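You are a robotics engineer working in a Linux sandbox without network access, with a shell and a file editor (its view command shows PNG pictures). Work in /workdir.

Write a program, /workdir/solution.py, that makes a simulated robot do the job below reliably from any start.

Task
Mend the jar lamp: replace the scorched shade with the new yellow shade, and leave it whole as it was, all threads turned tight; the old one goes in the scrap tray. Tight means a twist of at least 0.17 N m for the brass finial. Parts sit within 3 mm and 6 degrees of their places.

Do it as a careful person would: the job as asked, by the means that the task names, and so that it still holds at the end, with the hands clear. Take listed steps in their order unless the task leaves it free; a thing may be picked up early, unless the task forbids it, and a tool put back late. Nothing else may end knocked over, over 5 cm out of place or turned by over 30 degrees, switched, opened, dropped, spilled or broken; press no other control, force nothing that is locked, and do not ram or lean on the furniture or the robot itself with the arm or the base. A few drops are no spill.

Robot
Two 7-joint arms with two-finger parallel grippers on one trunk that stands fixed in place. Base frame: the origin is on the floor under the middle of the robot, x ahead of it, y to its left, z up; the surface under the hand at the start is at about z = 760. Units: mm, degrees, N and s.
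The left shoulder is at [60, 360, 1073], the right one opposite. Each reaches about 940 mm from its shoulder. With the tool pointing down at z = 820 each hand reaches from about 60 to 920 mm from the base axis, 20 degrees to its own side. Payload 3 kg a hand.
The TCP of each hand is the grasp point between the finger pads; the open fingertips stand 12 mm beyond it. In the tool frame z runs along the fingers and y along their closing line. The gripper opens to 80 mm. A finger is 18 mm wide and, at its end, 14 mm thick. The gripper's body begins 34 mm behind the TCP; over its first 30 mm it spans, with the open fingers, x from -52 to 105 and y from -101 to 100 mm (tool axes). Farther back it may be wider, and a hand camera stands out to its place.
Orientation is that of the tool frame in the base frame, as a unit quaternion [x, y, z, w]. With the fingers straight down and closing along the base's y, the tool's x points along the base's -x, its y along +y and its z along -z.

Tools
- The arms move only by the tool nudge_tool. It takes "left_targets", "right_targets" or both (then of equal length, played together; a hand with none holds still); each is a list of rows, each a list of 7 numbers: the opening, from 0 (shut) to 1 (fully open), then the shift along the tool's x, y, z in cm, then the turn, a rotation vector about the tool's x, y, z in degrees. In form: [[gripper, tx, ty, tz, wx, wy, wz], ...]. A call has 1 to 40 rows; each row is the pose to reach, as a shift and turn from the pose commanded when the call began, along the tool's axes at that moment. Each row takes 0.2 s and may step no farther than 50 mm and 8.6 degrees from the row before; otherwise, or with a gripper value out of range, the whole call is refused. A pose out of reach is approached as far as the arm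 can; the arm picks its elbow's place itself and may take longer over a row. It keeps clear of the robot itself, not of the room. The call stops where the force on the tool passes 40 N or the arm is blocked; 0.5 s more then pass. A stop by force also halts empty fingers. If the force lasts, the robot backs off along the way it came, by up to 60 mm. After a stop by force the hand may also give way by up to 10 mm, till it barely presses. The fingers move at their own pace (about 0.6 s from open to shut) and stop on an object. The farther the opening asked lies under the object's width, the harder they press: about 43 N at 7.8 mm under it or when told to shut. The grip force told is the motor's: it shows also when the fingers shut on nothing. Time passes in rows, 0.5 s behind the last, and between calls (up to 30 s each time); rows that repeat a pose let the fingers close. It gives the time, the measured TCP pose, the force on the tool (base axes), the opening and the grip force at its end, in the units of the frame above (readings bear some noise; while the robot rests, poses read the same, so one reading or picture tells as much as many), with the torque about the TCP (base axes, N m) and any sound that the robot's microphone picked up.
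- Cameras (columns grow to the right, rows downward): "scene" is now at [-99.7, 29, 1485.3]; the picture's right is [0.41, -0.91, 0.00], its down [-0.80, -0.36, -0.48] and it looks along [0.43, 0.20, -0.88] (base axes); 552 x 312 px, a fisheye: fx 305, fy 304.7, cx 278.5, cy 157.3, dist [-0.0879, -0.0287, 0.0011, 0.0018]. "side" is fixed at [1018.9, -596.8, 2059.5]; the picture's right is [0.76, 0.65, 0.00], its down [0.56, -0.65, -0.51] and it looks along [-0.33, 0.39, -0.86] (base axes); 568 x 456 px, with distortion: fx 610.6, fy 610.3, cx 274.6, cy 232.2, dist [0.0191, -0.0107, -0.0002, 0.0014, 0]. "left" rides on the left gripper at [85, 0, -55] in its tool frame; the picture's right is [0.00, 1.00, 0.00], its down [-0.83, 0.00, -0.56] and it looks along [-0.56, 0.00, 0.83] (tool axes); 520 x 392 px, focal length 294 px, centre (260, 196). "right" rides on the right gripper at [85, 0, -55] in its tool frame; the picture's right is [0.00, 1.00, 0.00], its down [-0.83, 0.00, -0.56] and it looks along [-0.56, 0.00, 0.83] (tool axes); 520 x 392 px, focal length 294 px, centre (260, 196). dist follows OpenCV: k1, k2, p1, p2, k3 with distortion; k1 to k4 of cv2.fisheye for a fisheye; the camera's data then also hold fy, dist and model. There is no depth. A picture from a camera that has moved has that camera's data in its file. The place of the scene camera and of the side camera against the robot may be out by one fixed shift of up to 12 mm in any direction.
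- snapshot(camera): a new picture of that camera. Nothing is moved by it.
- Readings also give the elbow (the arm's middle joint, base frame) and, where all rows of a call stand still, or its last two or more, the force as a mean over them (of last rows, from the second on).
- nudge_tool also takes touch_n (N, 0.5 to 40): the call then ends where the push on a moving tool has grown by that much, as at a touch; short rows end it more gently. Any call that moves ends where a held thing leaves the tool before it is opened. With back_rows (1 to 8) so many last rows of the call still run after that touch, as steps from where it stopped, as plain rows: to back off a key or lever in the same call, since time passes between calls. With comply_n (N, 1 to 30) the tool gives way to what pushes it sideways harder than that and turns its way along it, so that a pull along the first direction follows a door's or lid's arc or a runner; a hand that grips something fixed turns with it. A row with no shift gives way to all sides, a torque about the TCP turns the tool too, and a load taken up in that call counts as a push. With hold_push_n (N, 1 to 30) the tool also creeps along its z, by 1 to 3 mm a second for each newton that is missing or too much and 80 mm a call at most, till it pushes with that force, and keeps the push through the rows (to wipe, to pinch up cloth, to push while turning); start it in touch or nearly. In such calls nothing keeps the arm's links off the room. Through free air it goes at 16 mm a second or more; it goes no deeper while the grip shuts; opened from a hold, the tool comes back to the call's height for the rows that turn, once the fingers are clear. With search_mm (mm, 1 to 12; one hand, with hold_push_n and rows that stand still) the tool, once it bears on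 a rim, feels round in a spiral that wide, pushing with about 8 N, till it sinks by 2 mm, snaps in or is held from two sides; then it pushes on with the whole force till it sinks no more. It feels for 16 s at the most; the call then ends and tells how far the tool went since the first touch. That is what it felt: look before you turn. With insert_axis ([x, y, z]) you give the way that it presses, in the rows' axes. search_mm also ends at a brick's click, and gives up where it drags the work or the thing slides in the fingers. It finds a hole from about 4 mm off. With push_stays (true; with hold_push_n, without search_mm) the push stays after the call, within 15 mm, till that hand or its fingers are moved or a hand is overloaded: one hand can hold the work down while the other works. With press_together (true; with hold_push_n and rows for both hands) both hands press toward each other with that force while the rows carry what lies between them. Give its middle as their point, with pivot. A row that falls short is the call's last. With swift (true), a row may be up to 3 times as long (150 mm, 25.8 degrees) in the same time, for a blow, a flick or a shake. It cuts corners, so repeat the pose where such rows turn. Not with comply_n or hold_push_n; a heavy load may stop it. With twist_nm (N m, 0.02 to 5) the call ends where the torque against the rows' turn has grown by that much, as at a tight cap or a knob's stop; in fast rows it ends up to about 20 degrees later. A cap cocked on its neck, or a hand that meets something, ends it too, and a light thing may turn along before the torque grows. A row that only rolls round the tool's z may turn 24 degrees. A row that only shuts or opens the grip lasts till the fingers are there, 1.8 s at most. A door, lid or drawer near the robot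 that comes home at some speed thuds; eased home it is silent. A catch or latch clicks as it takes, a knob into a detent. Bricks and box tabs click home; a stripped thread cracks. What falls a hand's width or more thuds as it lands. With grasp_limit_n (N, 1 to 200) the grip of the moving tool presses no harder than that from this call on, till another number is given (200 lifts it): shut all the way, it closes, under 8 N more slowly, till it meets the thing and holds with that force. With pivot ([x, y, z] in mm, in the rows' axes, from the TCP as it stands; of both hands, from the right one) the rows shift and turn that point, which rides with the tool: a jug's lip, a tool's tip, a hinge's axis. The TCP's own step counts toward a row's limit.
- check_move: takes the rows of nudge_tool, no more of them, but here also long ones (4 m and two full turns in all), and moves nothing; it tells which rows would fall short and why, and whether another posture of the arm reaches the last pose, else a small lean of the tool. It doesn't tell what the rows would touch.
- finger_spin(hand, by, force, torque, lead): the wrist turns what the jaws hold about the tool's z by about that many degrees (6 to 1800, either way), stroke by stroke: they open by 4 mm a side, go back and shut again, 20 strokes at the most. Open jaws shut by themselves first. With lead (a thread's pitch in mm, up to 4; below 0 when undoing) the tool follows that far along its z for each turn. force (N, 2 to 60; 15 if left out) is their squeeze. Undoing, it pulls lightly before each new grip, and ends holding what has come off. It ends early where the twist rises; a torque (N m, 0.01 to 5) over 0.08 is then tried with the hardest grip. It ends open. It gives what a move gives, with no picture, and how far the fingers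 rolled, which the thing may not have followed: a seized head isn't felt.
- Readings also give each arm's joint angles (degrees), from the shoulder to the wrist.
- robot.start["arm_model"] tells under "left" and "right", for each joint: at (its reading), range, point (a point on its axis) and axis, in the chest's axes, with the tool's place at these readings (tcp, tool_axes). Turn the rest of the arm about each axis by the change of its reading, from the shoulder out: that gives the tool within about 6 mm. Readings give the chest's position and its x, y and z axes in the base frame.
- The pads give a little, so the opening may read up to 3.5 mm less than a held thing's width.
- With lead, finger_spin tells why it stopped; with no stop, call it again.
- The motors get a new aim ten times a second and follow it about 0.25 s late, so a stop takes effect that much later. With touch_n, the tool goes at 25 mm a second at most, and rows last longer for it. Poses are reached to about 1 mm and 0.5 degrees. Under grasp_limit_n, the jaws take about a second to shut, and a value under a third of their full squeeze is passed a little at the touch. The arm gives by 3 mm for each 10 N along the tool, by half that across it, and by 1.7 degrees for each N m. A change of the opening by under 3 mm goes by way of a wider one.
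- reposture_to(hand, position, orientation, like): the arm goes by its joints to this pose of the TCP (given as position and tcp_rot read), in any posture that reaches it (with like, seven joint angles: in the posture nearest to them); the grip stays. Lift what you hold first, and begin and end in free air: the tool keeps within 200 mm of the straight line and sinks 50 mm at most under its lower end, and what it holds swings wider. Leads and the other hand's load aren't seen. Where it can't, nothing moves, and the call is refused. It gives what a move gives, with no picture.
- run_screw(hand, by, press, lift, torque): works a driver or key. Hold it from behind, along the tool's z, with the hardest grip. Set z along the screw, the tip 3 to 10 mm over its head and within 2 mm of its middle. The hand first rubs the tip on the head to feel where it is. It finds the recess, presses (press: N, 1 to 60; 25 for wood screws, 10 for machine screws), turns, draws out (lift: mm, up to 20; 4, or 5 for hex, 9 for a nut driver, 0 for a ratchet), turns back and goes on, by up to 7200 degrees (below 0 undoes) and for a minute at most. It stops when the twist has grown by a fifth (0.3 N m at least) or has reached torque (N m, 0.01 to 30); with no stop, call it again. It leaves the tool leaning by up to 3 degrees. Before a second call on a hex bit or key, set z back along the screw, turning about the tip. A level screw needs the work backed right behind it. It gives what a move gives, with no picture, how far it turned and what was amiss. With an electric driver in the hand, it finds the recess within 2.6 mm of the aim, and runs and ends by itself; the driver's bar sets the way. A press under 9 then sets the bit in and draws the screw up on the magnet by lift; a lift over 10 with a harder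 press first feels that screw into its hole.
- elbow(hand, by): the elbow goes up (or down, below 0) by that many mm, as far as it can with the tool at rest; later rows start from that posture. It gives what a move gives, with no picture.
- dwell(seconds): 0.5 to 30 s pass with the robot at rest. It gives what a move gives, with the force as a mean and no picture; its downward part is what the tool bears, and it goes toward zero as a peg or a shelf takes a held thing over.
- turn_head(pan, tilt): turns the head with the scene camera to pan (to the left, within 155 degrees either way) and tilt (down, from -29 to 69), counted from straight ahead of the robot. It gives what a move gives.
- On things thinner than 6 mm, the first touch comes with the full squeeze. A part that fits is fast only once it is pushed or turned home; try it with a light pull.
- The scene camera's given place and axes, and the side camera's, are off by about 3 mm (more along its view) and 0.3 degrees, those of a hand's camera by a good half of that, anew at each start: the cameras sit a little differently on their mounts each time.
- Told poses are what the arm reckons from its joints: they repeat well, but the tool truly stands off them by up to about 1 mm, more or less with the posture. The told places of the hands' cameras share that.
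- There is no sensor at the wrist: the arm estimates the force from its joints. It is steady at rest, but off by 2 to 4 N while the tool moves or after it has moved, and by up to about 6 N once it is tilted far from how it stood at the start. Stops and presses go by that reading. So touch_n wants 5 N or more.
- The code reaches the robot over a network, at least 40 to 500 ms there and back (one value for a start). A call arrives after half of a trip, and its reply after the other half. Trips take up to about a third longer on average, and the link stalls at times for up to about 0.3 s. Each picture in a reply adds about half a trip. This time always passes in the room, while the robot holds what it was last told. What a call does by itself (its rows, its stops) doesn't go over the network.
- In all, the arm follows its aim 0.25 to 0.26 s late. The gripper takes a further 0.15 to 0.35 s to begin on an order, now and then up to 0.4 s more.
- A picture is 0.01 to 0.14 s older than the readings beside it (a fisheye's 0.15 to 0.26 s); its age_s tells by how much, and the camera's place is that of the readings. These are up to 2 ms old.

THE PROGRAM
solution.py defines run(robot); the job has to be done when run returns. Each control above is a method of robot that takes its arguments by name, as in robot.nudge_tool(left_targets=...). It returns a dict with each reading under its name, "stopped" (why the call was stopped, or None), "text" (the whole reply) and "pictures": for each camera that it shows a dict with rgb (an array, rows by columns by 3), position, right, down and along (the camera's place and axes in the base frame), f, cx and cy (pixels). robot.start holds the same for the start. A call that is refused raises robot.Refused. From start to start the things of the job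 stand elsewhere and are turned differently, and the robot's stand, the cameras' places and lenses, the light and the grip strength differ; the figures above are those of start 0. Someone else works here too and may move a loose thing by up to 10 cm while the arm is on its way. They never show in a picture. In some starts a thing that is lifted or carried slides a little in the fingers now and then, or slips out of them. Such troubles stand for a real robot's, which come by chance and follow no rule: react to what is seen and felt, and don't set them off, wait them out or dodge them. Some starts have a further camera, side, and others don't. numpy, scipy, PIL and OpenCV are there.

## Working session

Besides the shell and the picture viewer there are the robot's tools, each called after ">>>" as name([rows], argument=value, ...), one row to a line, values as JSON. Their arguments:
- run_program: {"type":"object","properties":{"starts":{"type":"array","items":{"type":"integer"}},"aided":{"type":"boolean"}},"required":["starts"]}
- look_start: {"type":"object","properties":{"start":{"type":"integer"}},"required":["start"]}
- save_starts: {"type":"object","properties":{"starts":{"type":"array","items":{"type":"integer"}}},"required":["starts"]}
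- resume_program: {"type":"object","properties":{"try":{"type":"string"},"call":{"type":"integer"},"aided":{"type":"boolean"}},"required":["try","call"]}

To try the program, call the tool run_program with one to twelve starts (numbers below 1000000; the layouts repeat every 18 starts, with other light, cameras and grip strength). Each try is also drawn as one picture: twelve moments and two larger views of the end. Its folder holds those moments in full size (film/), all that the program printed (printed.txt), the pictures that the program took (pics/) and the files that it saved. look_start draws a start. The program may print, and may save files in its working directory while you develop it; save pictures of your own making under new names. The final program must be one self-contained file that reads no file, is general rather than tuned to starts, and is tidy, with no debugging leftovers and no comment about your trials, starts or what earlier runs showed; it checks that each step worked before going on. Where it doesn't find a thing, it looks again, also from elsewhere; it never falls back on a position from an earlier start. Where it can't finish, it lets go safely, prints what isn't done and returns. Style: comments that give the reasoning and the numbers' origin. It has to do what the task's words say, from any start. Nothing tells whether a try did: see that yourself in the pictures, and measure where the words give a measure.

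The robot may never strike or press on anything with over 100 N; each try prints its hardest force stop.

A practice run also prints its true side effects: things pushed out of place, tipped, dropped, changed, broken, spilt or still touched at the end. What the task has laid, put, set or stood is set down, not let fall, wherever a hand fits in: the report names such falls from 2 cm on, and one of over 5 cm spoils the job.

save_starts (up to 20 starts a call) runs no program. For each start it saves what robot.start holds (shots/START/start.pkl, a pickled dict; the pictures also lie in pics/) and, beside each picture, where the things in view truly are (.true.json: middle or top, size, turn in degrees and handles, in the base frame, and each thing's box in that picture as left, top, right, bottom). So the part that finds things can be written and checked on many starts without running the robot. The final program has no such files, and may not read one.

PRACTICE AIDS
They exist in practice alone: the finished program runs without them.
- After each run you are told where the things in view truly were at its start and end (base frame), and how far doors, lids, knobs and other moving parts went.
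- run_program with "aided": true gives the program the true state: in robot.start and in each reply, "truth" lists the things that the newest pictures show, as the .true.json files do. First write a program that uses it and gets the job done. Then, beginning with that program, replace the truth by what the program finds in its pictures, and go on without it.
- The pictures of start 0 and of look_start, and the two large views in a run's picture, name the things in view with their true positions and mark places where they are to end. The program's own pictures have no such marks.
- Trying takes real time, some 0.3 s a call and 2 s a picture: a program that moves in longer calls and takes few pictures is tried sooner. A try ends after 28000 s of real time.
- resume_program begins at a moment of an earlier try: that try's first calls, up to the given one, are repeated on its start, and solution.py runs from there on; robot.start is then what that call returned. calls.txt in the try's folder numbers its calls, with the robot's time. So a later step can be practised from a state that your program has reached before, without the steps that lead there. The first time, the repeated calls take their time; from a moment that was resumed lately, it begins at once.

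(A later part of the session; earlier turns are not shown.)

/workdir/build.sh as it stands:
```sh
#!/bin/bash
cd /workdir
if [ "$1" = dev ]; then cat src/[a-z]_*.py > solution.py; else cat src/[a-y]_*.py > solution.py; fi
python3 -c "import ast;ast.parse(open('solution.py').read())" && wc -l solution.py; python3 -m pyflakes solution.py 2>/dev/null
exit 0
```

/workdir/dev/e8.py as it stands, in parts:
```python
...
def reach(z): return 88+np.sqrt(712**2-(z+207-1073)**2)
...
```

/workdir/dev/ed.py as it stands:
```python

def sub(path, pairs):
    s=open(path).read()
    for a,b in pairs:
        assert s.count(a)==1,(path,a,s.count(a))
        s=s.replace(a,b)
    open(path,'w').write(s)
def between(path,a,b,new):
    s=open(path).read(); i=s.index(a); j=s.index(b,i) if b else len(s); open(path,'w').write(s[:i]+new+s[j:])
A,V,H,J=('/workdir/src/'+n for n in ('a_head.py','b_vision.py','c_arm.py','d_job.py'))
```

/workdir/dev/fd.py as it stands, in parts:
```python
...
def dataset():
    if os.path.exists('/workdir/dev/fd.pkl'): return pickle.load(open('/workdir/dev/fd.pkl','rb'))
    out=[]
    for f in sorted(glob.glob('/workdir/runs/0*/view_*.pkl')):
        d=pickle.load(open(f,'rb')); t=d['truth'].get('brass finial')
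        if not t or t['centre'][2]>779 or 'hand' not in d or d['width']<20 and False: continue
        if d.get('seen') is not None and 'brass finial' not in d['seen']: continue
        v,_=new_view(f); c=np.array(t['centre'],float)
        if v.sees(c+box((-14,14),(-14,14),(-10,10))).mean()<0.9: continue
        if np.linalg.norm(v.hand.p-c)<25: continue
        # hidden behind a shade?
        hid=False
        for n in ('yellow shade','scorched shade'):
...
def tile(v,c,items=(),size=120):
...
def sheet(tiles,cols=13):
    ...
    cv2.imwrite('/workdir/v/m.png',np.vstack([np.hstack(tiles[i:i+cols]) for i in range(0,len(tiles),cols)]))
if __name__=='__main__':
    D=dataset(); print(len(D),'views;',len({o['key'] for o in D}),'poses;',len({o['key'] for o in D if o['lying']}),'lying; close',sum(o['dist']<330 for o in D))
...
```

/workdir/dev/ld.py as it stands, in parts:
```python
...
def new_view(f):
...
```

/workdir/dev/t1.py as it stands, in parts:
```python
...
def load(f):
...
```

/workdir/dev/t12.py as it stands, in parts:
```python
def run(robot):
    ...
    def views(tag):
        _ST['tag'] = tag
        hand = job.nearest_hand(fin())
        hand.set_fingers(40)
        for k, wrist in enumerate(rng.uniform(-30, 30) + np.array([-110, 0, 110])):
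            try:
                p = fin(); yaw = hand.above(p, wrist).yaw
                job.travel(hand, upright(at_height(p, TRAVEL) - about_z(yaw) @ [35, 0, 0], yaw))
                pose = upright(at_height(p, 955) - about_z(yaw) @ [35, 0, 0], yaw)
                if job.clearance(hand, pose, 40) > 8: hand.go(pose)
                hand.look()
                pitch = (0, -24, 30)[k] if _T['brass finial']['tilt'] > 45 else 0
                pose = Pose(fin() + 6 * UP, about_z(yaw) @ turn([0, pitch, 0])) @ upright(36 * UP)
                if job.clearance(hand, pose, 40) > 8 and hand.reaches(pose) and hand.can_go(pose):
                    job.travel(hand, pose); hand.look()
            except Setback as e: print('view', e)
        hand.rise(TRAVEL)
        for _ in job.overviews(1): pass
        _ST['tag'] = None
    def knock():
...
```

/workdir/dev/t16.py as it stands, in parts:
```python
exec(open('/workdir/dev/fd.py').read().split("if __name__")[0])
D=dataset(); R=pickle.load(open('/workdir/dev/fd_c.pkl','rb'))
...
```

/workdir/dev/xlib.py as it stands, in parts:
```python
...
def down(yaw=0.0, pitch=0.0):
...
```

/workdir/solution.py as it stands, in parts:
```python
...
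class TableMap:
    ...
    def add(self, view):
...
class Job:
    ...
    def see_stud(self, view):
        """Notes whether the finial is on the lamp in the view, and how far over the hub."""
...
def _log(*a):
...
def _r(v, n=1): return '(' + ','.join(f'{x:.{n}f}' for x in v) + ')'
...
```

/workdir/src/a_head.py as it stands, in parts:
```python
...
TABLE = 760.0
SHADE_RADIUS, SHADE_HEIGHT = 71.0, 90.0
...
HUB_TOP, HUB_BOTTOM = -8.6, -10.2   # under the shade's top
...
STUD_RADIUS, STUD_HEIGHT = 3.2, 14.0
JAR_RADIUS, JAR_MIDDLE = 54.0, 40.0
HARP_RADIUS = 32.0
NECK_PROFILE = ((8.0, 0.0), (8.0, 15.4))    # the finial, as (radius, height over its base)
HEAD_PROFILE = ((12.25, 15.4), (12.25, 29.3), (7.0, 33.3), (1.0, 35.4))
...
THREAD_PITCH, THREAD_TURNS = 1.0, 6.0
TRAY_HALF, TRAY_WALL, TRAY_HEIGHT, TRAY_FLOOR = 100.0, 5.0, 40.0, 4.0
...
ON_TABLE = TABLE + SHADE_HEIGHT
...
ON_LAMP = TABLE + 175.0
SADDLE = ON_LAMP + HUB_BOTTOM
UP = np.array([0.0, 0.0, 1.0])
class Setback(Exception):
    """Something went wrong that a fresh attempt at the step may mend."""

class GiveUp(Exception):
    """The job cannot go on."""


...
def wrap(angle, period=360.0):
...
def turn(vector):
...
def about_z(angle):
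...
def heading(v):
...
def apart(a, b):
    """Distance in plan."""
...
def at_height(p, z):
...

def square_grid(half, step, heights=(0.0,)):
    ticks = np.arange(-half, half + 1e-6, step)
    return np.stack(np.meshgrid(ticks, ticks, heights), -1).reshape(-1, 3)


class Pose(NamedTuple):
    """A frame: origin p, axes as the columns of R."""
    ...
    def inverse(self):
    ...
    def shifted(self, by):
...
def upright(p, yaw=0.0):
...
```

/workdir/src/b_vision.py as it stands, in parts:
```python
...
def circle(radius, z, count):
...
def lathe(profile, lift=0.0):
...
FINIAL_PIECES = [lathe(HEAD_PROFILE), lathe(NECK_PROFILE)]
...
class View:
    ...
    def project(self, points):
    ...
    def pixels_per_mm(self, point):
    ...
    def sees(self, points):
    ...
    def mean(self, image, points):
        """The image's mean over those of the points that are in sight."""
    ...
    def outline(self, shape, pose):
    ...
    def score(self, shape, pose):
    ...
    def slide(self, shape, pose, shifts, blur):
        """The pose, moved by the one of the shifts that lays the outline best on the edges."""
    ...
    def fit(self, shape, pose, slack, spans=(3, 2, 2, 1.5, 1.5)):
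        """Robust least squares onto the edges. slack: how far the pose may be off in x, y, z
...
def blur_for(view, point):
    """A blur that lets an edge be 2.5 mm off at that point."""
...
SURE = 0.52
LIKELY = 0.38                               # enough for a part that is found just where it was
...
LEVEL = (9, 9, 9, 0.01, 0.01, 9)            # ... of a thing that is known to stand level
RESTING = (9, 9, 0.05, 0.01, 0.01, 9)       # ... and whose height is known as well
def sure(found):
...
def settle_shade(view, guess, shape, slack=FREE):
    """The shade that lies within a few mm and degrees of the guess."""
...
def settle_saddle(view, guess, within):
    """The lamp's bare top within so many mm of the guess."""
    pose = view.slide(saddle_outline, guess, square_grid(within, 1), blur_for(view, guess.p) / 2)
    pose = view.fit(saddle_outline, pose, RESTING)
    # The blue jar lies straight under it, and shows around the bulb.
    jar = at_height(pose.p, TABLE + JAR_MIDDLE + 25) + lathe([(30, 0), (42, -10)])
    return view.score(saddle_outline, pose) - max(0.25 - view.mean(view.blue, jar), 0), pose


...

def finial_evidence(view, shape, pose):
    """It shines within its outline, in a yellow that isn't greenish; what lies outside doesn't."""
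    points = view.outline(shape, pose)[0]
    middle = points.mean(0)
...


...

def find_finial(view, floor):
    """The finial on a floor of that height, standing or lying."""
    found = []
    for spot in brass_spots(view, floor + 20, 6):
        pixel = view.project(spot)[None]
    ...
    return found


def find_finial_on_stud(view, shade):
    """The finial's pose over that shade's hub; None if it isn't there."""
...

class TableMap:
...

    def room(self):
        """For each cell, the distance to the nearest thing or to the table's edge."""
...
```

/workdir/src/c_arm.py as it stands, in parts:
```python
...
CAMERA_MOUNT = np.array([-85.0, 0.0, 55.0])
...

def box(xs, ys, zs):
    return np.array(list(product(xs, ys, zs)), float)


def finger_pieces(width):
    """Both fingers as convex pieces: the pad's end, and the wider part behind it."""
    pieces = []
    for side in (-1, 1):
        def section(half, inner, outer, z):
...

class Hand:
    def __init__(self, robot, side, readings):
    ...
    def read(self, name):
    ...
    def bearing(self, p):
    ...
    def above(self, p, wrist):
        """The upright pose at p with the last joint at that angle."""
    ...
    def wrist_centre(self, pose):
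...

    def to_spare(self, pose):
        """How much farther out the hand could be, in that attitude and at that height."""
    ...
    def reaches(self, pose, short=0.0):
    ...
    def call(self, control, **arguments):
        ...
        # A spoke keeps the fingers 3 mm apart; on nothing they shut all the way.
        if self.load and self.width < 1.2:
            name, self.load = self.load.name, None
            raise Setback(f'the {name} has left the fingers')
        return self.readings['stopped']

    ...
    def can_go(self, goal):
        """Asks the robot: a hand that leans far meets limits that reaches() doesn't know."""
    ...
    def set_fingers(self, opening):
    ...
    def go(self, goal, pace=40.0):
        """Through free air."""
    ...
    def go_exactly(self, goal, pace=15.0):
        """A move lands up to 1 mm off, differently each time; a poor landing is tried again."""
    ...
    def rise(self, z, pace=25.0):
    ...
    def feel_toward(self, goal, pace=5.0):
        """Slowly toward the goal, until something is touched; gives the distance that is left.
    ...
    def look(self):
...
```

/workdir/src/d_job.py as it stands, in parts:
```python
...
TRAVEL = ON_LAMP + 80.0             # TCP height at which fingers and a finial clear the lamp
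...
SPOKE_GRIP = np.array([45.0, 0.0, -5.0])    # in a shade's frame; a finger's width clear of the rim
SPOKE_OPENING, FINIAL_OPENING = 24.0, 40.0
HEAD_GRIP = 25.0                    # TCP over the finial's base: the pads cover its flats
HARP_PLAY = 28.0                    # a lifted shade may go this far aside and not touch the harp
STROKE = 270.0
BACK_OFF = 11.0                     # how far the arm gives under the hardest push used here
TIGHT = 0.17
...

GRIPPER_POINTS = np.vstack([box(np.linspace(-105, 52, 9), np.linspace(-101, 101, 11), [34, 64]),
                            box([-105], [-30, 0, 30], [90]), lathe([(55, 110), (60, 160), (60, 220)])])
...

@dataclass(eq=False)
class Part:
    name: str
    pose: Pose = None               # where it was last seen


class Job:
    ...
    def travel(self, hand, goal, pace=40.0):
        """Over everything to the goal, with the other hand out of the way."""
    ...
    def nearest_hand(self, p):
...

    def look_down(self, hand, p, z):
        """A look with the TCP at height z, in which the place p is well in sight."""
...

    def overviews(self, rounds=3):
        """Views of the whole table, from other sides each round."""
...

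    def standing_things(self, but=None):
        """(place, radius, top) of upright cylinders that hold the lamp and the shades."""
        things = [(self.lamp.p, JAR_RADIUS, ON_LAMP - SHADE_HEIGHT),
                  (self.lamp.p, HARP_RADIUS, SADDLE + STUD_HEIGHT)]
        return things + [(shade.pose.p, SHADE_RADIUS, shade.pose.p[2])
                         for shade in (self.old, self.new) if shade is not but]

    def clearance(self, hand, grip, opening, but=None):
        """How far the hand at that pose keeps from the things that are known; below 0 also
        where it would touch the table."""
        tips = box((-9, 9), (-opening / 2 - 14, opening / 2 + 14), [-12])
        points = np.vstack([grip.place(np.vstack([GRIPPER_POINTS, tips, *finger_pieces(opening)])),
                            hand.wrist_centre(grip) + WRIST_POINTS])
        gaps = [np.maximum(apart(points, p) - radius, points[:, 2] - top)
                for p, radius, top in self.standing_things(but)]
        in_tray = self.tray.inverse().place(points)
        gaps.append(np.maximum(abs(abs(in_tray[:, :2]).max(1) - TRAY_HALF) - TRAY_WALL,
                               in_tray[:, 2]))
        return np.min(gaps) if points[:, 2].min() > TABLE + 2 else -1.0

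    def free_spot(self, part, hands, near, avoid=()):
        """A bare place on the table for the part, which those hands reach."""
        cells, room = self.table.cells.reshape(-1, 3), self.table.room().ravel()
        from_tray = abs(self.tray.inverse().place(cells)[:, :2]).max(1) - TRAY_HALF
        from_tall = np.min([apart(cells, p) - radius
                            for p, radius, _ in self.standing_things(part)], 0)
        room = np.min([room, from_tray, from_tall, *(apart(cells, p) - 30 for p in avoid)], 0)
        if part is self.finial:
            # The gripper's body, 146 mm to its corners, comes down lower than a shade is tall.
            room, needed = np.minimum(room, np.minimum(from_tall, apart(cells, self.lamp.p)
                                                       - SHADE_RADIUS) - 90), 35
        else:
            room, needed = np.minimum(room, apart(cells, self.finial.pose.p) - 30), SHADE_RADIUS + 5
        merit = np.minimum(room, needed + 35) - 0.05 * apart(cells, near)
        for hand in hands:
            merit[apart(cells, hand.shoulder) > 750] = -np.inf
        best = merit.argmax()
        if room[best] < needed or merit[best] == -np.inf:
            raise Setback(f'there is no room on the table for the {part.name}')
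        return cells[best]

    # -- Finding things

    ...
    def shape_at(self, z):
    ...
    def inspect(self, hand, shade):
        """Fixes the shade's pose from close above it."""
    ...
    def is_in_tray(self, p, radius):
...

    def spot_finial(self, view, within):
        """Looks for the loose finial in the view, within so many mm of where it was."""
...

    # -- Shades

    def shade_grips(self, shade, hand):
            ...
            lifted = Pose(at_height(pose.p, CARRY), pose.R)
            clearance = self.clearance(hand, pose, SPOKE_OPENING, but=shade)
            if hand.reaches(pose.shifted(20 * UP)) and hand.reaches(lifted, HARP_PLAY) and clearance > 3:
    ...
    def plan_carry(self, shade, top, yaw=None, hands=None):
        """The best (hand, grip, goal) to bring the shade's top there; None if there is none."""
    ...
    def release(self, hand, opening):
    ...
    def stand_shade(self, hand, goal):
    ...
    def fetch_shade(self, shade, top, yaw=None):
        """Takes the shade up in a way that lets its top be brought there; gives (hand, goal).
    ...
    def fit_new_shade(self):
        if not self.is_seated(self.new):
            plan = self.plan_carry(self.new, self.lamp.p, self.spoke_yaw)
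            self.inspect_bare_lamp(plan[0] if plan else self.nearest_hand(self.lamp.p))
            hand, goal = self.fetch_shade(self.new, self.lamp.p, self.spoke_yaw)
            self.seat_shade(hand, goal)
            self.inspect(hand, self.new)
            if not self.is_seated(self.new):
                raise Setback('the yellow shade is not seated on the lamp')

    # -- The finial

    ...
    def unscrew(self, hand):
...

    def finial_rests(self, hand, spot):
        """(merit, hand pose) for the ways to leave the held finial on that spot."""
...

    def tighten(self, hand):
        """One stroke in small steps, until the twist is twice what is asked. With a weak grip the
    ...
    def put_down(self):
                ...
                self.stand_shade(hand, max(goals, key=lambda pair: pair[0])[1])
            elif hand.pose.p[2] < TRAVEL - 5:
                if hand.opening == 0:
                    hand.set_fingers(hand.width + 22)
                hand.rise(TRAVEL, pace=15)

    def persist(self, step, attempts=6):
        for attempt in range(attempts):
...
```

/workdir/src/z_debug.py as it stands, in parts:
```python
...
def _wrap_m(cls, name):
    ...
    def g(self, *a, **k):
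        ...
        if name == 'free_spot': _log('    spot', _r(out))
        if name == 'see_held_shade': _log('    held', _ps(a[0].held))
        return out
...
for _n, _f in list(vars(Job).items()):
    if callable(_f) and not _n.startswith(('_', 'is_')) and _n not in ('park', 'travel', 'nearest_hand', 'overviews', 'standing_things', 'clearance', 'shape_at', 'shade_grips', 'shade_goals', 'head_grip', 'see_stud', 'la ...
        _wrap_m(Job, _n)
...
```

```bash
cd /workdir && python3 - <<'E'
exec(open('dev/ed.py').read())
between(V,"def finial_evidence","def find_finial(view",'''def finial_evidence(view, shape, pose, loose=False):
    """It shines within its outline, in a yellow that isn't greenish; what lies outside doesn't.
    A loose one must be wholly in sight, with nothing but the table or the tray around it."""
    points = view.outline(shape, pose)[0]
    middle = points.mean(0)
    inside = np.vstack([middle + scale * (points - middle) for scale in (0.35, 0.7)])
    outside = middle + (1.3 + 0.17 / view.pixels_per_mm(middle)) * (points - middle)    # 2 pixels
    brass = view.mean(view.brass, inside)
    redness = view.mean(view.red * view.brass, inside) / max(brass, 0.01)
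    lacks = [0.75 - view.mean(view.shine, inside), 0.35 - brass, 3 * (0.18 - redness),
             view.mean(view.brass, outside) - 0.2]
    if loose:
        plain = (view.red > 0.14) | ((view.dark | view.grey) & (view.light < 5.3))
        lacks += [0.9 - view.sees(points).mean(), 0.6 * (0.85 - view.mean(plain, outside))]
    return view.score(shape, pose) - np.maximum(lacks, 0).sum()


def settle_finial(view, guess, within):
    """The loose finial within so many mm of the guess."""
    shape = cap_outline if guess.tilt < 45 else finial_outline
    pose = view.slide(shape, guess, square_grid(within, 1.5), blur_for(view, guess.p) / 2)
    pose = view.fit(shape, pose, RESTING)
    return finial_evidence(view, shape, pose, loose=True), pose


''')
sub(V,[("floor + 20, 6)","floor + 20, 10)")])
E
export OMP_NUM_THREADS=1 OPENBLAS_NUM_THREADS=1; time python3 dev/t14.py
```

```text
True T [0.45 0.63 0.67 0.79] F [0.01 0.34 0.38 0.42 0.47] margin [0.06 0.12 0.13 0.16 0.28] err [[0.9, 0.0], [2.6, 3.0]]
False T [0.   0.   0.42 0.73] F [0.37 0.48 0.53 0.57 0.64] margin [-0.05 -0.    0.02  0.05  0.19] err [[2.0, 0.0], [5.4, 3.8]]
real	7m27.362s
user	14m36.994s
sys	0m6.246s
```

View /workdir/v/m.png

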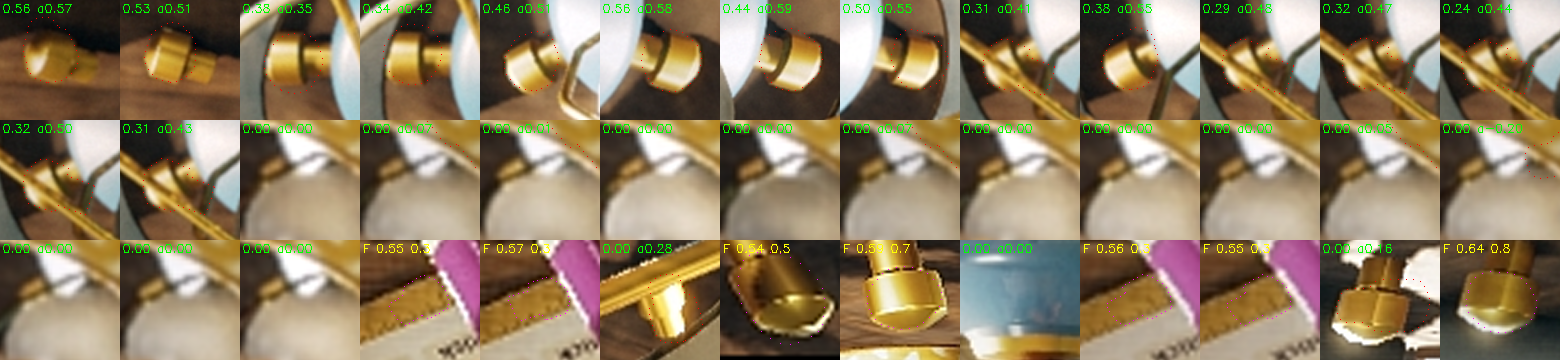

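```bash
cd /workdir && python3 - <<'E'
exec(open('dev/ed.py').read())
sub(A,[("""JAR_RADIUS, JAR_MIDDLE = 54.0, 40.0
HARP_RADIUS = 32.0
""","""LAMP_STEPS = ((54.0, 45.0), (40.0, 60.0), (32.0, 179.0))    # (radius, top): jar, shoulder, harp
"""),
('''class GiveUp(Exception):''','''class Hidden(Setback):
    """The loose finial cannot be seen, or cannot be got at."""


class GiveUp(Exception):''')])
sub(V,[("at_height(pose.p, TABLE + JAR_MIDDLE + 25)","at_height(pose.p, TABLE + 65)"),
('''def find_finial_on_stud(view, shade):''','''def find_finial_in_hand(view, hand, held):
    """The finial's pose between the fingers, in which it may have slid; None if that is unclear."""
    shifts = box(range(-6, 7), [0], range(-16, 4)) @ hand.R.T
    pose = view.slide(finial_outline, hand @ held, shifts, 1.5)
    pose = view.fit(finial_outline, pose, (2, 2, 2, 3, 3, 3))
    return pose if view.score(finial_outline, pose) > LIKELY else None


def find_finial_on_stud(view, shade):'''),
('''    def room(self):''','''    def is_bare(self, points):
        """Whether all of the points lie over places where nothing but the table was seen."""
        i, j = np.clip((points - self.cells[0, 0])[:, :2] // self.STEP, 0,
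                       np.array(self.wood.shape) - 1).astype(int).T
        return (self.wood | self.shadow)[i, j].all()

    def room(self):''')])
sub(H,[('''def box(xs, ys, zs):
    return np.array(list(product(xs, ys, zs)), float)


''',''),
("""        if self.load and self.width < 1.2:
            name, self.load = self.load.name, None
            raise Setback(f'the {name} has left the fingers')
        return self.readings['stopped']""",
"""        stopped = self.readings['stopped']
        if self.load and (self.width < 1.2 or 'left the tool' in (stopped or '')):
            part, self.load = self.load, None
            part.pose, part.dropped = self.pose @ self.held, True
            raise Setback(f'the {part.name} has left the fingers')
        return stopped"""),
('''class Hand:''','''# Points on the gripper, measured from pictures: its flat body, the block and the camera on either
# side of that, the flange, and the flange's lobe.
GRIPPER_POINTS = np.vstack([
    box((-21, 21), np.linspace(-101, 101, 15), [34]),
    box((-32, 32), np.linspace(-101, 101, 15), (70, 103)),
    box([52], (-18, 0, 18), (42, 82)),
    box([-88], (-22, 0, 22), [46]), box([-105], (-22, 0, 22), (60, 82)),
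    lathe([(48, 107), (55, 160), (60, 220)]),
    box([88], (-25, 0, 25), (107, 135)) @ about_z(45).T])
WRIST_POINTS = lathe([(0, -65), (46, -46), (65, 0)])


class Hand:'''),
('''    def to_spare(self, pose):''','''    def body(self, pose, opening):
        """Points all over the hand and its wrist, at that pose."""
        tips = box((-9, 9), np.array([0, 14, -opening, -opening - 14]) + opening / 2, [-12])
        return np.vstack([pose.place(np.vstack([GRIPPER_POINTS, tips, *finger_pieces(opening)])),
                          self.wrist_centre(pose) + WRIST_POINTS])

    def to_spare(self, pose):''')])
sub(A,[('''def square_grid(half, step, heights=(0.0,)):
    ticks = np.arange(-half, half + 1e-6, step)
    return np.stack(np.meshgrid(ticks, ticks, heights), -1).reshape(-1, 3)
''','''def box(xs, ys, zs):
    return np.stack(np.meshgrid(xs, ys, zs, indexing='ij'), -1).reshape(-1, 3).astype(float)


def square_grid(half, step, heights=(0.0,)):
    ticks = np.arange(-half, half + 1e-6, step)
    return box(ticks, ticks, heights)
''')])
between(J,"GRIPPER_POINTS = ","@dataclass","\n")
sub(J,[("""    pose: Pose = None               # where it was last seen
""","""    pose: Pose = None               # where it was last seen
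    dropped: bool = False
"""),
("SPOKE_OPENING, FINIAL_OPENING = 24.0, 40.0","SPOKE_OPENING, FINIAL_OPENING, LENGTHWISE_OPENING = 24.0, 40.0, 50.0"),
("""                hand.rise(TRAVEL)
                hand.go(upright([x, y * hand.outward, 1270], yaw * hand.outward))
""","""                self.travel(hand, upright([x, y * hand.outward, 1270], yaw * hand.outward))
"""),
("clearance = self.clearance(hand, pose, SPOKE_OPENING, but=shade)","clearance = self.clearance(hand.body(pose, SPOKE_OPENING), but=shade)"),
("""            plan = self.plan_carry(self.new, self.lamp.p, self.spoke_yaw)
            self.inspect_bare_lamp""","""            if self.finial.dropped:
                self.rescue_finial()
            plan = self.plan_carry(self.new, self.lamp.p, self.spoke_yaw)
            self.inspect_bare_lamp"""),
])
between(J,"    def look_down","    def overviews",'''    def lookout(self, p, z, yaw):
        """The hand pose at height z from which the place p is well in sight."""
        # The clear part of the picture is about 25 degrees ahead of straight down.
        ahead = max((z + CAMERA_MOUNT[2] - p[2]) * 0.47 + CAMERA_MOUNT[0], 0)
        return upright(at_height(p, z) - about_z(yaw) @ [ahead, 0, 0], yaw)

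    def look_down(self, hand, p, z, yaw=None):
        if yaw is None:
            yaw = hand.pose.yaw if abs(hand.wrist(upright(p, hand.pose.yaw))) < 135 else hand.bearing(p)
        self.travel(hand, self.lookout(p, z, yaw))
        return hand.look()

''')
between(J,"    def standing_things","    # -- Finding things",'''    def standing_things(self, but=None):
        """(place, radius, top) of upright cylinders that hold the lamp and the shades."""
        things = [(self.lamp.p, radius, TABLE + top) for radius, top in LAMP_STEPS]
        return things + [(shade.pose.p, SHADE_RADIUS, shade.pose.p[2])
                         for shade in (self.old, self.new) if shade is not but]

    def clearance(self, points, but=None):
        """How far the points keep from the things that are known; below 0 also at the table.
        The things count as solid down to the table, so the way straight up is as clear."""
        gaps = [np.maximum(apart(points, p) - radius, points[:, 2] - top)
                for p, radius, top in self.standing_things(but)]
        in_tray = self.tray.inverse().place(points)
        gaps.append(np.maximum(abs(abs(in_tray[:, :2]).max(1) - TRAY_HALF) - TRAY_WALL,
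                               in_tray[:, 2]))
        return np.min(gaps) if points[:, 2].min() > TABLE + 2 else -1.0

    def free_spot(self, part, hands, near, avoid=()):
        """A bare place on the table for the part, which those hands reach."""
        cells, room = self.table.cells.reshape(-1, 3), self.table.room().ravel()
        from_tray = abs(self.tray.inverse().place(cells)[:, :2]).max(1) - TRAY_HALF
        # Shades stand, or are yet to stand, on the lamp and in the tray.
        shades = [shade.pose.p for shade in (self.old, self.new) if shade is not part]
        from_tall = np.min([apart(cells, p) for p in (*shades, self.lamp.p, self.tray.p)], 0)
        from_tall -= SHADE_RADIUS
        room = np.min([room, from_tray, *(apart(cells, p) - 30 for p in avoid)], 0)
        if part is self.finial:     # the gripper comes down beside it, lower than a shade is tall
            room, needed = np.minimum(room, from_tall - 50), 25
        else:
            room = np.min([room, from_tall, apart(cells, self.finial.pose.p) - 80], 0)
            needed = SHADE_RADIUS + 5
        merit = np.minimum(room, needed + 60) - 0.05 * apart(cells, near)
        # Better not to carry it over the tray or a shade, out of which it couldn't be fetched.
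        way = np.linspace(near, cells, 8)
        for p, radius in ((self.tray.p, TRAY_HALF + 30), (self.new.pose.p, SHADE_RADIUS + 20)):
            merit -= 20 * (apart(way, p).min(0) < radius)
        for hand in hands:
            room[apart(cells, hand.shoulder) > 750] = 0
        if room.max() < needed:
            raise Setback(f'there is no room on the table for the {part.name}')
        return cells[np.where(room < needed, -np.inf, merit).argmax()]

''')
between(J,"    def spot_finial","    # -- Shades",'''    def finials_in(self, view, floor=TABLE):
        """Poses of what looks like the loose finial in the view, the likeliest first."""
        # The hub of a shade is brass, too, and of the same size.
        hubs = view.project(np.array([self.lamp.p, self.old.pose.p, self.new.pose.p]) + HUB_TOP * UP)
        return [pose for _, pose in sure(find_finial(view, floor))
                if apart(hubs, view.project(pose.place(20 * UP))).min() > 15]

    def look_for_finial(self, place):
        """A close look at that place, from a side where nothing tall hides it."""
        hand, place = self.nearest_hand(place), at_height(place, TABLE + 15)
        height = SADDLE + STUD_HEIGHT + 20

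        def merit(yaw):
            pose = self.lookout(place, height, yaw)
            sight = np.linspace(place, pose.place(CAMERA_MOUNT), 12)[2:]
            return (min(self.clearance(sight), 30) + min(hand.to_spare(pose), 0) / 5
                    - abs(hand.wrist(pose) - hand.wrist(hand.pose)) / 50)

        yaw = max((hand.above(place, wrist).yaw for wrist in range(-135, 136, 15)), key=merit)
        return self.finials_in(self.look_down(hand, place, height, yaw),
                               TABLE + TRAY_FLOOR * self.is_in_tray(place, 0))

    def inspect_finial(self):
        """Looks where it was, then wherever something like it shows, and last around the jar."""
        places = chain([self.finial.pose.p],
                       (pose.p for view in self.overviews() for pose in self.finials_in(view)),
                       self.lamp.p + circle(70, 0, 4)[0])
        tried = []
        for place in places:
            while all(apart(place, other) > 25 for other in tried):
                tried.append(place)
                found = self.look_for_finial(place)
                if found and apart(found[0].p, place) < 40:
                    self.finial.pose = found[0]
                    return
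                place = found[0].p if found else place
        raise Hidden('the finial is nowhere in sight')

''')
between(J,"    def finial_rests","    def tighten",'''    def low_merit(self, hand, pose, opening):
        """The merit of a pose down at the table; None if the hand doesn't fit or reach there."""
        if not hand.reaches(pose):
            return None
        body = np.vstack([hand.body(pose @ upright(back * UP), opening) for back in (0, APPROACH)])
        clearance = self.clearance(body)
        if clearance < 3:
            return None
        return (min(clearance, 30) + min(hand.to_spare(pose), 30) / 3
                + 30 * self.table.is_bare(body[body[:, 2] < TABLE + 40])
                - abs(hand.wrist(pose) - hand.wrist(hand.pose)) / 50)

    def best_in_reach(self, choices):
        """Of (merit, hand, pose, ...) the best that the arm can do, without the merit."""
        for _, hand, pose, *rest in sorted(choices, key=lambda choice: -choice[0])[:40]:
            if pose.tilt < 5 or hand.can_go(pose):
                return hand, pose, *rest
        return None

    def see_held_finial(self, hand):
        """Measures how the finial sits in the fingers, and gives the view."""
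        view = hand.look()
        self.finial.pose = find_finial_in_hand(view, hand.pose, hand.held) or hand.pose @ hand.held
        hand.held = hand.pose.inverse() @ self.finial.pose
        return view

    def finial_rests(self, hand, spot):
        """(merit, hand, pose) for the ways to leave the held finial on that spot."""
        for wrist, pitch in product(range(-135, 136, 15), range(-36, 61, 2)):
            attitude = hand.above(spot, wrist).R @ turn([0, pitch, 0]) @ hand.held.R
            lowest = (np.vstack(FINIAL_PIECES) @ attitude[2]).min()
            rest = Pose(spot - at_height(HEAD_GRIP * attitude[:, 2], lowest), attitude)
            if rest.tilt < 15:      # it tips over from 22 degrees on; from less it rocks upright
                worth = 200 - 8 * rest.tilt
            elif abs(rest.tilt - 90) < 6:       # or else lying so that the next grip can right it
                worth = -abs(hand.wrist(upright(spot, heading(-attitude[:, 2])))) / 2 - abs(pitch) / 4
            else:
                continue
            pose = rest @ hand.held.inverse()
            merit = self.low_merit(hand, pose, hand.width + 16)
            if merit is not None:
                yield worth + merit, hand, pose

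    def put_finial_down(self, hand):
        """On a bare spot in reach of the lamp's hand; standing, if the way it is held allows."""
        unfit = []
        for _ in range(5):
            spot = self.free_spot(self.finial, [hand, self.nearest_hand(self.lamp.p)],
                                  hand.pose.p, unfit)
            unfit.append(spot)
            self.travel(hand, hand.above(at_height(spot, ON_LAMP + 30), 0), pace=25)
            view = self.see_held_finial(hand)
            rest = self.best_in_reach(self.finial_rests(hand, spot))
            if rest and view.mean(view.wood | view.dark, spot + square_grid(24, 4)) > 0.8:
                hand.go(rest[1].shifted(170 * UP))
                hand.go(rest[1].shifted(20 * UP), pace=25)
                hand.feel_toward(rest[1].shifted(-8 * UP), pace=3)
                self.finial.pose, self.finial.dropped = hand.pose @ hand.held, False
                self.release(hand, hand.width + 16)
                return
        raise Setback('no spot was found for the finial')

    def take_finial_off(self):
        hand = self.nearest_hand(self.lamp.p)
        self.inspect(hand, self.old)
        if self.gap is not None:
            self.unscrew(hand)
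            self.put_finial_down(hand)

    def finial_grips(self, hand):
        """(merit, hand, pose, opening) for the ways to take the loose finial."""
        finial = self.finial.pose
        lying = finial.tilt > 45
        # The camera lets the hand lean 34 degrees its way and the block 56 the other way. Taken
        # at the one end and left at the other, a lying finial is stood upright.
        for angle, pitch in product(range(0, 360, 15), (-34, -24, -12, 0, 15, 30, 45)):
            skew = abs(wrap(angle, 180)) * lying
            if lying:
                worth = (100 + 4 * (-pitch - 24) if angle == 0 and pitch < -20
                         else -abs(pitch) / 2 - 2 * abs(wrap(skew, 90)))
            else:
                worth = 200 - 2 * abs(pitch)
            opening = FINIAL_OPENING if skew < 20 else LENGTHWISE_OPENING
            middle = Pose(finial.place((HEAD_GRIP if skew < 20 else 18) * UP),
                          about_z(heading(-finial.R[:, 2]) + angle) @ turn([0, pitch, 0]))
            # The pads are 18 mm wide, so they may be 6 mm off its middle. On a lying finial they
            # stay 5.5 mm short of it, so that the fingertips clear the table.
            for aside in (0, -6, 6):
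                pose = middle @ upright([aside, 0, 5.5 * lying])
                merit = self.low_merit(hand, pose, opening)
                if merit is not None:
                    worth += 60 * (hand is self.nearest_hand(self.lamp.p)) - 3 * abs(aside)
                    yield worth + merit, hand, pose, opening
                    break

    def pick_finial(self):
        """Takes the loose finial up, and gives the hand that holds it."""
        self.inspect_finial()
        way = self.best_in_reach(chain(*map(self.finial_grips, self.hands)))
        if way is None:
            raise Hidden('the finial lies where the fingers cannot get at it')
        (hand, grip, opening), expected = way, self.finial.pose
        hand.set_fingers(opening)
        self.travel(hand, grip @ upright(APPROACH * UP))
        evidence, pose = settle_finial(hand.look(), expected, 7.5)
        if evidence < LIKELY:
            raise Setback('the finial has been moved')
        grip = grip.shifted(pose.place(HEAD_GRIP * UP) - expected.place(HEAD_GRIP * UP))
        hand.go_exactly(grip @ upright(30 * UP))
        if hand.feel_toward(grip) > 4:
            raise Setback('the fingers met something beside the finial')
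        hand.set_fingers(0)
        if hand.width < 12:
            raise Setback('the fingers missed the finial')
        if pose.tilt > 45:      # the pads swing it round, to lie along them or from one to the other
            swing = wrap(grip.yaw - heading(pose.R[:, 2]) + 90 * (hand.width > 30), 180)
            pose = upright(grip.p, swing) @ pose.shifted(-grip.p)
        hand.load, hand.held = self.finial, hand.pose.inverse() @ pose
        hand.go(hand.pose @ upright(APPROACH * UP), pace=10)
        return hand

    def fetch_finial(self, hand):
        """Gets the finial into that hand, in line with the fingers."""
        for _ in range(5):
            taker = self.pick_finial()
            if taker is hand and hand.held.tilt < 10:
                return
            self.put_finial_down(taker)
        raise Setback('the finial does not stay standing')

    def rescue_finial(self):
        """A dropped finial may lie so near the jar that a shade would bar the way to it."""
        try:
            self.put_finial_down(self.pick_finial())
        except Hidden:
            self.finial.dropped = False     # it may come to light when the shade is lifted

    def set_finial_on_stud(self, hand):
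        """The finial finds the stud from 1 mm off, but the hub shows the stud's place only to
        within its own play of 2 mm. So the places around the hub's middle are tried as well."""
        def over_hub(gap, aside=0.0):
            yaw = hand.above(self.lamp.p, STROKE / 2).yaw + hand.held.yaw
            return upright(self.lamp.p + (HUB_TOP + gap) * UP + aside, yaw) @ hand.held.inverse()

        self.travel(hand, over_hub(45), pace=25)
        evidence, lamp = settle_shade(self.see_held_finial(hand), self.lamp,
                                      self.shape_at(ON_LAMP), LEVEL)
        if evidence < SURE:
            raise Setback('the lamp is not where it was')
        self.lamp = self.new.pose = lamp
        for aside in (0 * UP, *circle(1.5, 0, 3)[0], *-circle(1.5, 0, 3)[0]):
            hand.go_exactly(over_hub(STUD_HEIGHT + 3, aside))
            hand.feel_toward(over_hub(2, aside), pace=2)
            self.see_held_finial(hand)
            gap = self.finial.pose.p[2] - self.lamp.p[2] - HUB_TOP
            if gap < THREAD_PITCH * THREAD_TURNS + 2.5:
                hand.load, self.gap = None, gap
                return
            hand.rise(hand.pose.p[2] + 4)
        raise Setback('the finial missed the stud')

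    def bring_finial(self, hand):
        try:
            self.fetch_finial(hand)
        except Hidden:
            if apart(self.finial.pose.p, self.lamp.p) < 2 * SHADE_RADIUS:    # the shade is in the way
                spot = self.free_spot(self.new, [hand], self.lamp.p)
                self.stand_shade(*self.fetch_shade(self.new, at_height(spot, ON_TABLE)))
                self.finial.dropped = True
            raise
        self.set_finial_on_stud(hand)

''')
sub(J,[("""        self.inspect(hand, self.new)
        if self.gap is None:
            self.fetch_finial(hand)
            self.set_finial_on_stud(hand)
""","""        self.fit_new_shade()
        self.inspect(hand, self.new)
        if self.gap is None:
            self.bring_finial(hand)
"""),
("STROKE = 270.0\n","APPROACH = 36.0                     # the last look at a loose finial is from this far off\nSTROKE = 270.0\n"),
("""            elif hand.pose.p[2] < TRAVEL - 5:
                if hand.opening == 0:
                    hand.set_fingers(hand.width + 22)
                hand.rise(TRAVEL, pace=15)
""","""            else:
                if hand.opening == 0:
                    hand.set_fingers(hand.width + 22)
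                hand.rise(TRAVEL, pace=15)
"""),("attempts=6","attempts=8")])
sub('/workdir/src/z_debug.py',[("'best_in_reach', 'lookouts')","'best_in_reach', 'lookout', 'low_merit', 'finials_in')"),
("if name == 'see_held_shade':","if name in ('see_held_shade', 'see_held_finial'):")])
E
./build.sh dev
cat > dev/t17.py <<'E'
exec(open('/workdir/dev/fd.py').read().split("if __name__")[0])
tiles=[]
for f in sorted(glob.glob('/workdir/runs/0*/view_*.pkl')):
    d=pickle.load(open(f,'rb')); t=d['truth'].get('brass finial')
    if not t or 'hand' not in d or not 20<d['width']<27: continue
    hp=Pose(*d['hand']); c=np.array(t['centre'],float)
    if np.linalg.norm(hp.p-c)>26 or abs(c[2]-944)<3: continue
    if t['tilt']>5: print('tilted',f); continue
    v,_=new_view(f); held=hp.inverse()@upright(hp.p-25*UP)
    q=find_finial_in_hand(v,hp,held)
    if q is None: print('none',f); im=tile(v,c)
    else:
        e=q.place(17.7*UP)-c; im=tile(v,c,[(q,(255,0,255))]); cv2.putText(im,f'{v.score(finial_outline,q):.2f} {e[2]:.1f} {np.hypot(*e[:2]):.1f} t{q.tilt:.0f}',(2,12),0,0.35,(0,255,0))
    tiles.append(im)
print(len(tiles)); sheet(tiles[:91])
E
python3 dev/t17.py
```

```text
1698 solution.py
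tilted /workdir/runs/019_start0/view_043.pkl
tilted /workdir/runs/020_start6/view_042.pkl
tilted /workdir/runs/020_start6/view_045.pkl
tilted /workdir/runs/023_start13/view_043.pkl
tilted /workdir/runs/023_start16/view_043.pkl
tilted /workdir/runs/023_start17/view_050.pkl
tilted /workdir/runs/023_start17/view_053.pkl
89
```

View /workdir/v/m.png

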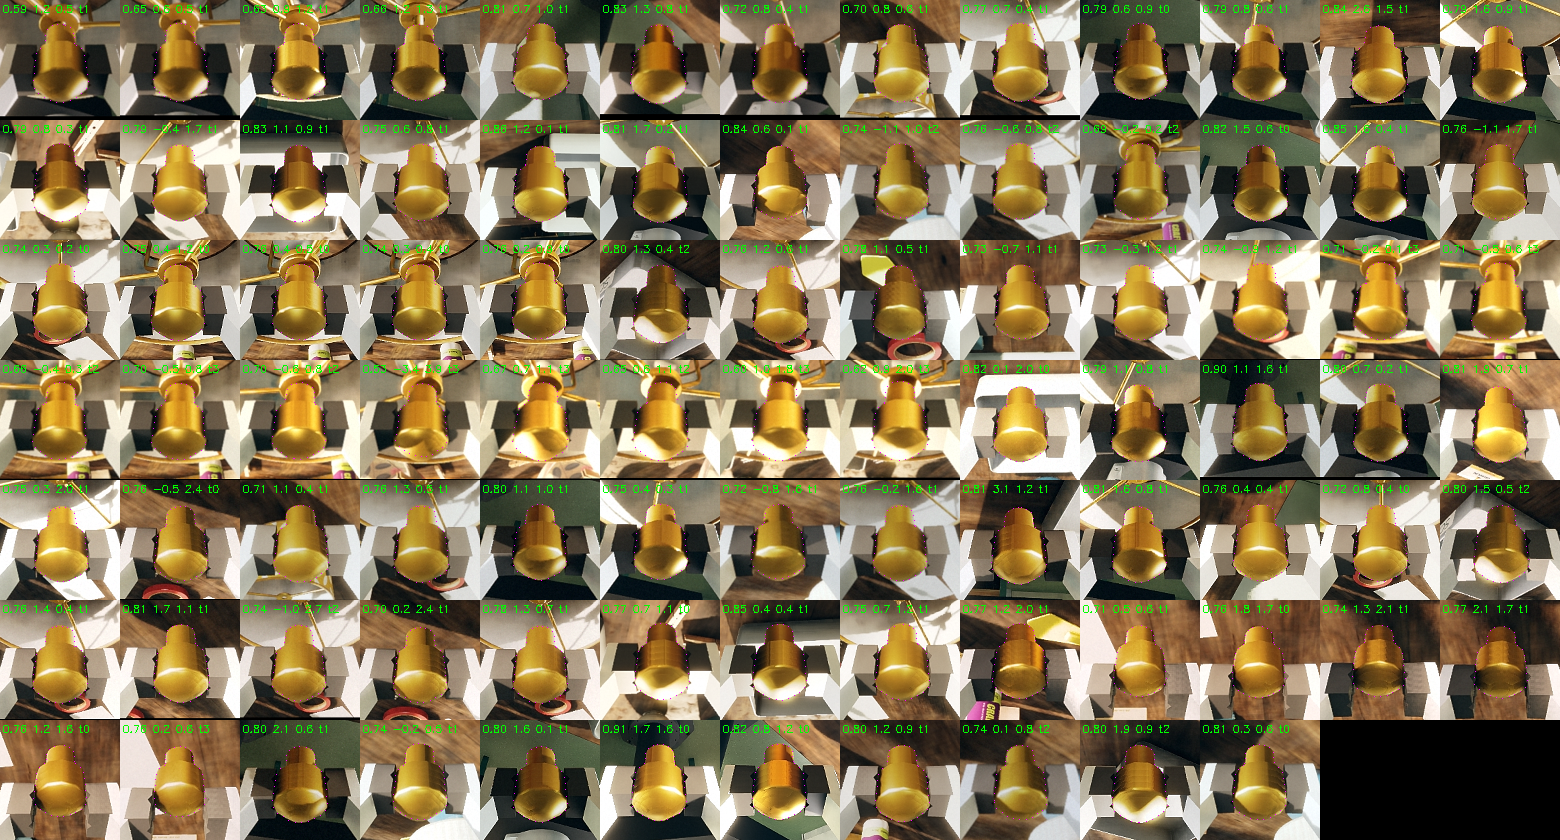

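```bash
cd /workdir && cat > dev/t18.py <<'E'
exec(open('/workdir/dev/fd.py').read().split("if __name__")[0])
np.set_printoptions(precision=2,suppress=True)
res={}
for f in sorted(glob.glob('/workdir/runs/0*/view_*.pkl')):
    d=pickle.load(open(f,'rb')); t=d['truth'].get('brass finial')
    if not t or 'hand' not in d or not 20<d['width']<27: continue
    hp=Pose(*d['hand']); c=np.array(t['centre'],float)
    if np.linalg.norm(hp.p-c)>26 or abs(c[2]-948)<8 or t['tilt']>2: continue
    v,_=new_view(f); held=hp.inverse()@upright(hp.p-25*UP); T=upright(c-17.7*UP)
    res.setdefault('prior',[]).append(np.r_[hp.R.T@((hp@held).p-T.p),0])
    for name,slack in (('2',(2,2,2,3,3,3)),('.3',(.3,.3,2,1,1,1)),('.15',(.15,.15,2,.5,.5,.5)),('.15b',(.15,.15,2,2,2,2))):
        q=v.slide(finial_outline,hp@held,np.arange(-16,4,0.5)[:,None]*UP,1.0); q=v.fit(finial_outline,q,slack)
        res.setdefault(name,[]).append(np.r_[hp.R.T@(q.p-T.p),q.tilt])
for k,r in res.items(): r=np.array(r); print(k,len(r),'mean',r.mean(0),'sd',r.std(0),'max',abs(r).max(0))
# standing on the table, from the pre-grip look
r=[]
for o in dataset():
    if o['dist']<150 and not o['lying']:
        v,_=new_view(o['f']); T=Pose(*o['pose']); e,q=settle_finial(v,T,7.5); r.append(v.hand.R.T@(q.p-T.p))
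r=np.array(r); print('table',len(r),r.mean(0),r.std(0))
E
python3 dev/t18.py
```

```text
prior 71 mean [ 0.1  -0.07  1.38  0.  ] sd [0.71 0.44 3.71 0.  ] max [ 1.49  1.12 15.    0.  ]
2 71 mean [-0.31 -0.13  0.98  0.93] sd [0.72 0.56 0.7  0.44] max [1.82 1.21 3.06 2.51]
.3 71 mean [ 0.02 -0.12  0.86  0.45] sd [0.64 0.5  0.57 0.25] max [1.45 1.06 2.78 1.34]
.15 71 mean [ 0.07 -0.1   0.85  0.21] sd [0.69 0.45 0.57 0.11] max [1.42 1.05 2.61 0.48]
.15b 71 mean [ 0.08 -0.08  0.87  0.92] sd [0.69 0.45 0.57 0.63] max [1.4  1.11 2.74 3.12]
table 76 [ 0.18 -0.21  0.  ] [1.   0.8  0.01]
```

```bash
cd /workdir && python3 - <<'E'
exec(open('dev/ed.py').read())
sub(V,[("""    shifts = box(range(-6, 7), [0], range(-16, 4)) @ hand.R.T
    pose = view.slide(finial_outline, hand @ held, shifts, 1.5)
    pose = view.fit(finial_outline, pose, (2, 2, 2, 3, 3, 3))
    return pose if view.score(finial_outline, pose) > LIKELY else None
""","""    pose = view.slide(finial_outline, guess, np.arange(-16, 4, 0.5)[:, None] * UP, 1.0)
    pose = view.fit(finial_outline, pose, (0.3, 0.3, 2, 1, 1, 1))
    return pose if view.score(finial_outline, pose) > LIKELY else guess
"""),
('''def find_finial_in_hand(view, hand, held):
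    """The finial's pose between the fingers, in which it may have slid; None if that is unclear."""''',
'''def find_finial_in_hand(view, guess):
    """The finial's pose between the fingers, in which it may have slid down."""''')])
sub(J,[("find_finial_in_hand(view, hand.pose, hand.held) or hand.pose @ hand.held","find_finial_in_hand(view, hand.pose @ hand.held)"),
("""            self.see_held_finial(hand)
            gap = self.finial.pose.p[2] - self.lamp.p[2] - HUB_TOP
            if gap < THREAD_PITCH * THREAD_TURNS + 2.5:
                hand.load, self.gap = None, gap
                return
            hand.rise(hand.pose.p[2] + 4)
        raise""","""            self.see_stud(hand.look())
            if self.gap is not None and self.gap < THREAD_PITCH * THREAD_TURNS + 3:
                hand.load = None
                return
            self.gap = None
            hand.rise(hand.pose.p[2] + 4)
        raise""")])
E
cat > dev/fault.py <<'E'

# fault injection (practice only): FAULTS = function(rng) -> list of (part name, carry number, nudge number)
_call = Hand.call; _F = {'carry': {}, 'k': 0, 'last': None}
def _fcall(self, control, **arguments):
    out = _call(self, control, **arguments)
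    if 'plan' not in _F:
        _F['plan'] = FAULTS(np.random.default_rng(int(np.asarray(self.robot.start['pictures']['left']['rgb'], int).sum()))); print('faults', _F['plan'])
    if self.load is None:
        if all(h.load is None for h in _F.setdefault('hands', set()) | {self}): _F['last'] = None
        return out
    _F.setdefault('hands', set()).add(self)
    if _F['last'] is not self.load:
        _F['last'] = self.load; _F['k'] = 0; _F['carry'][self.load.name] = _F['carry'].get(self.load.name, 0) + 1
    if any(k.endswith('targets') for k in arguments):
        _F['k'] += 1
        if (self.load.name, _F['carry'][self.load.name], _F['k']) in _F['plan']:
            _log('FAULT', self.load.name, _r(self.pose.p))
            for o in ((self.width + 14) / 80, 0):
                rep = self.robot.nudge_tool(**{self.side + '_targets': [[o, 0, 0, 0, 0, 0, 0]]})
            return _call(self, self.robot.dwell, seconds=0.5)
    return out
Hand.call = _fcall
E
./build.sh dev; cat dev/fault.py >> solution.py; cat >> solution.py <<'E'
def FAULTS(rng):
    return [[('finial', 1, 1)], [('finial', 1, 1)], [('finial', 2, 3)], [('finial', 2, 4)]][rng.integers(4)]
E
```

```text
1697 solution.py
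```

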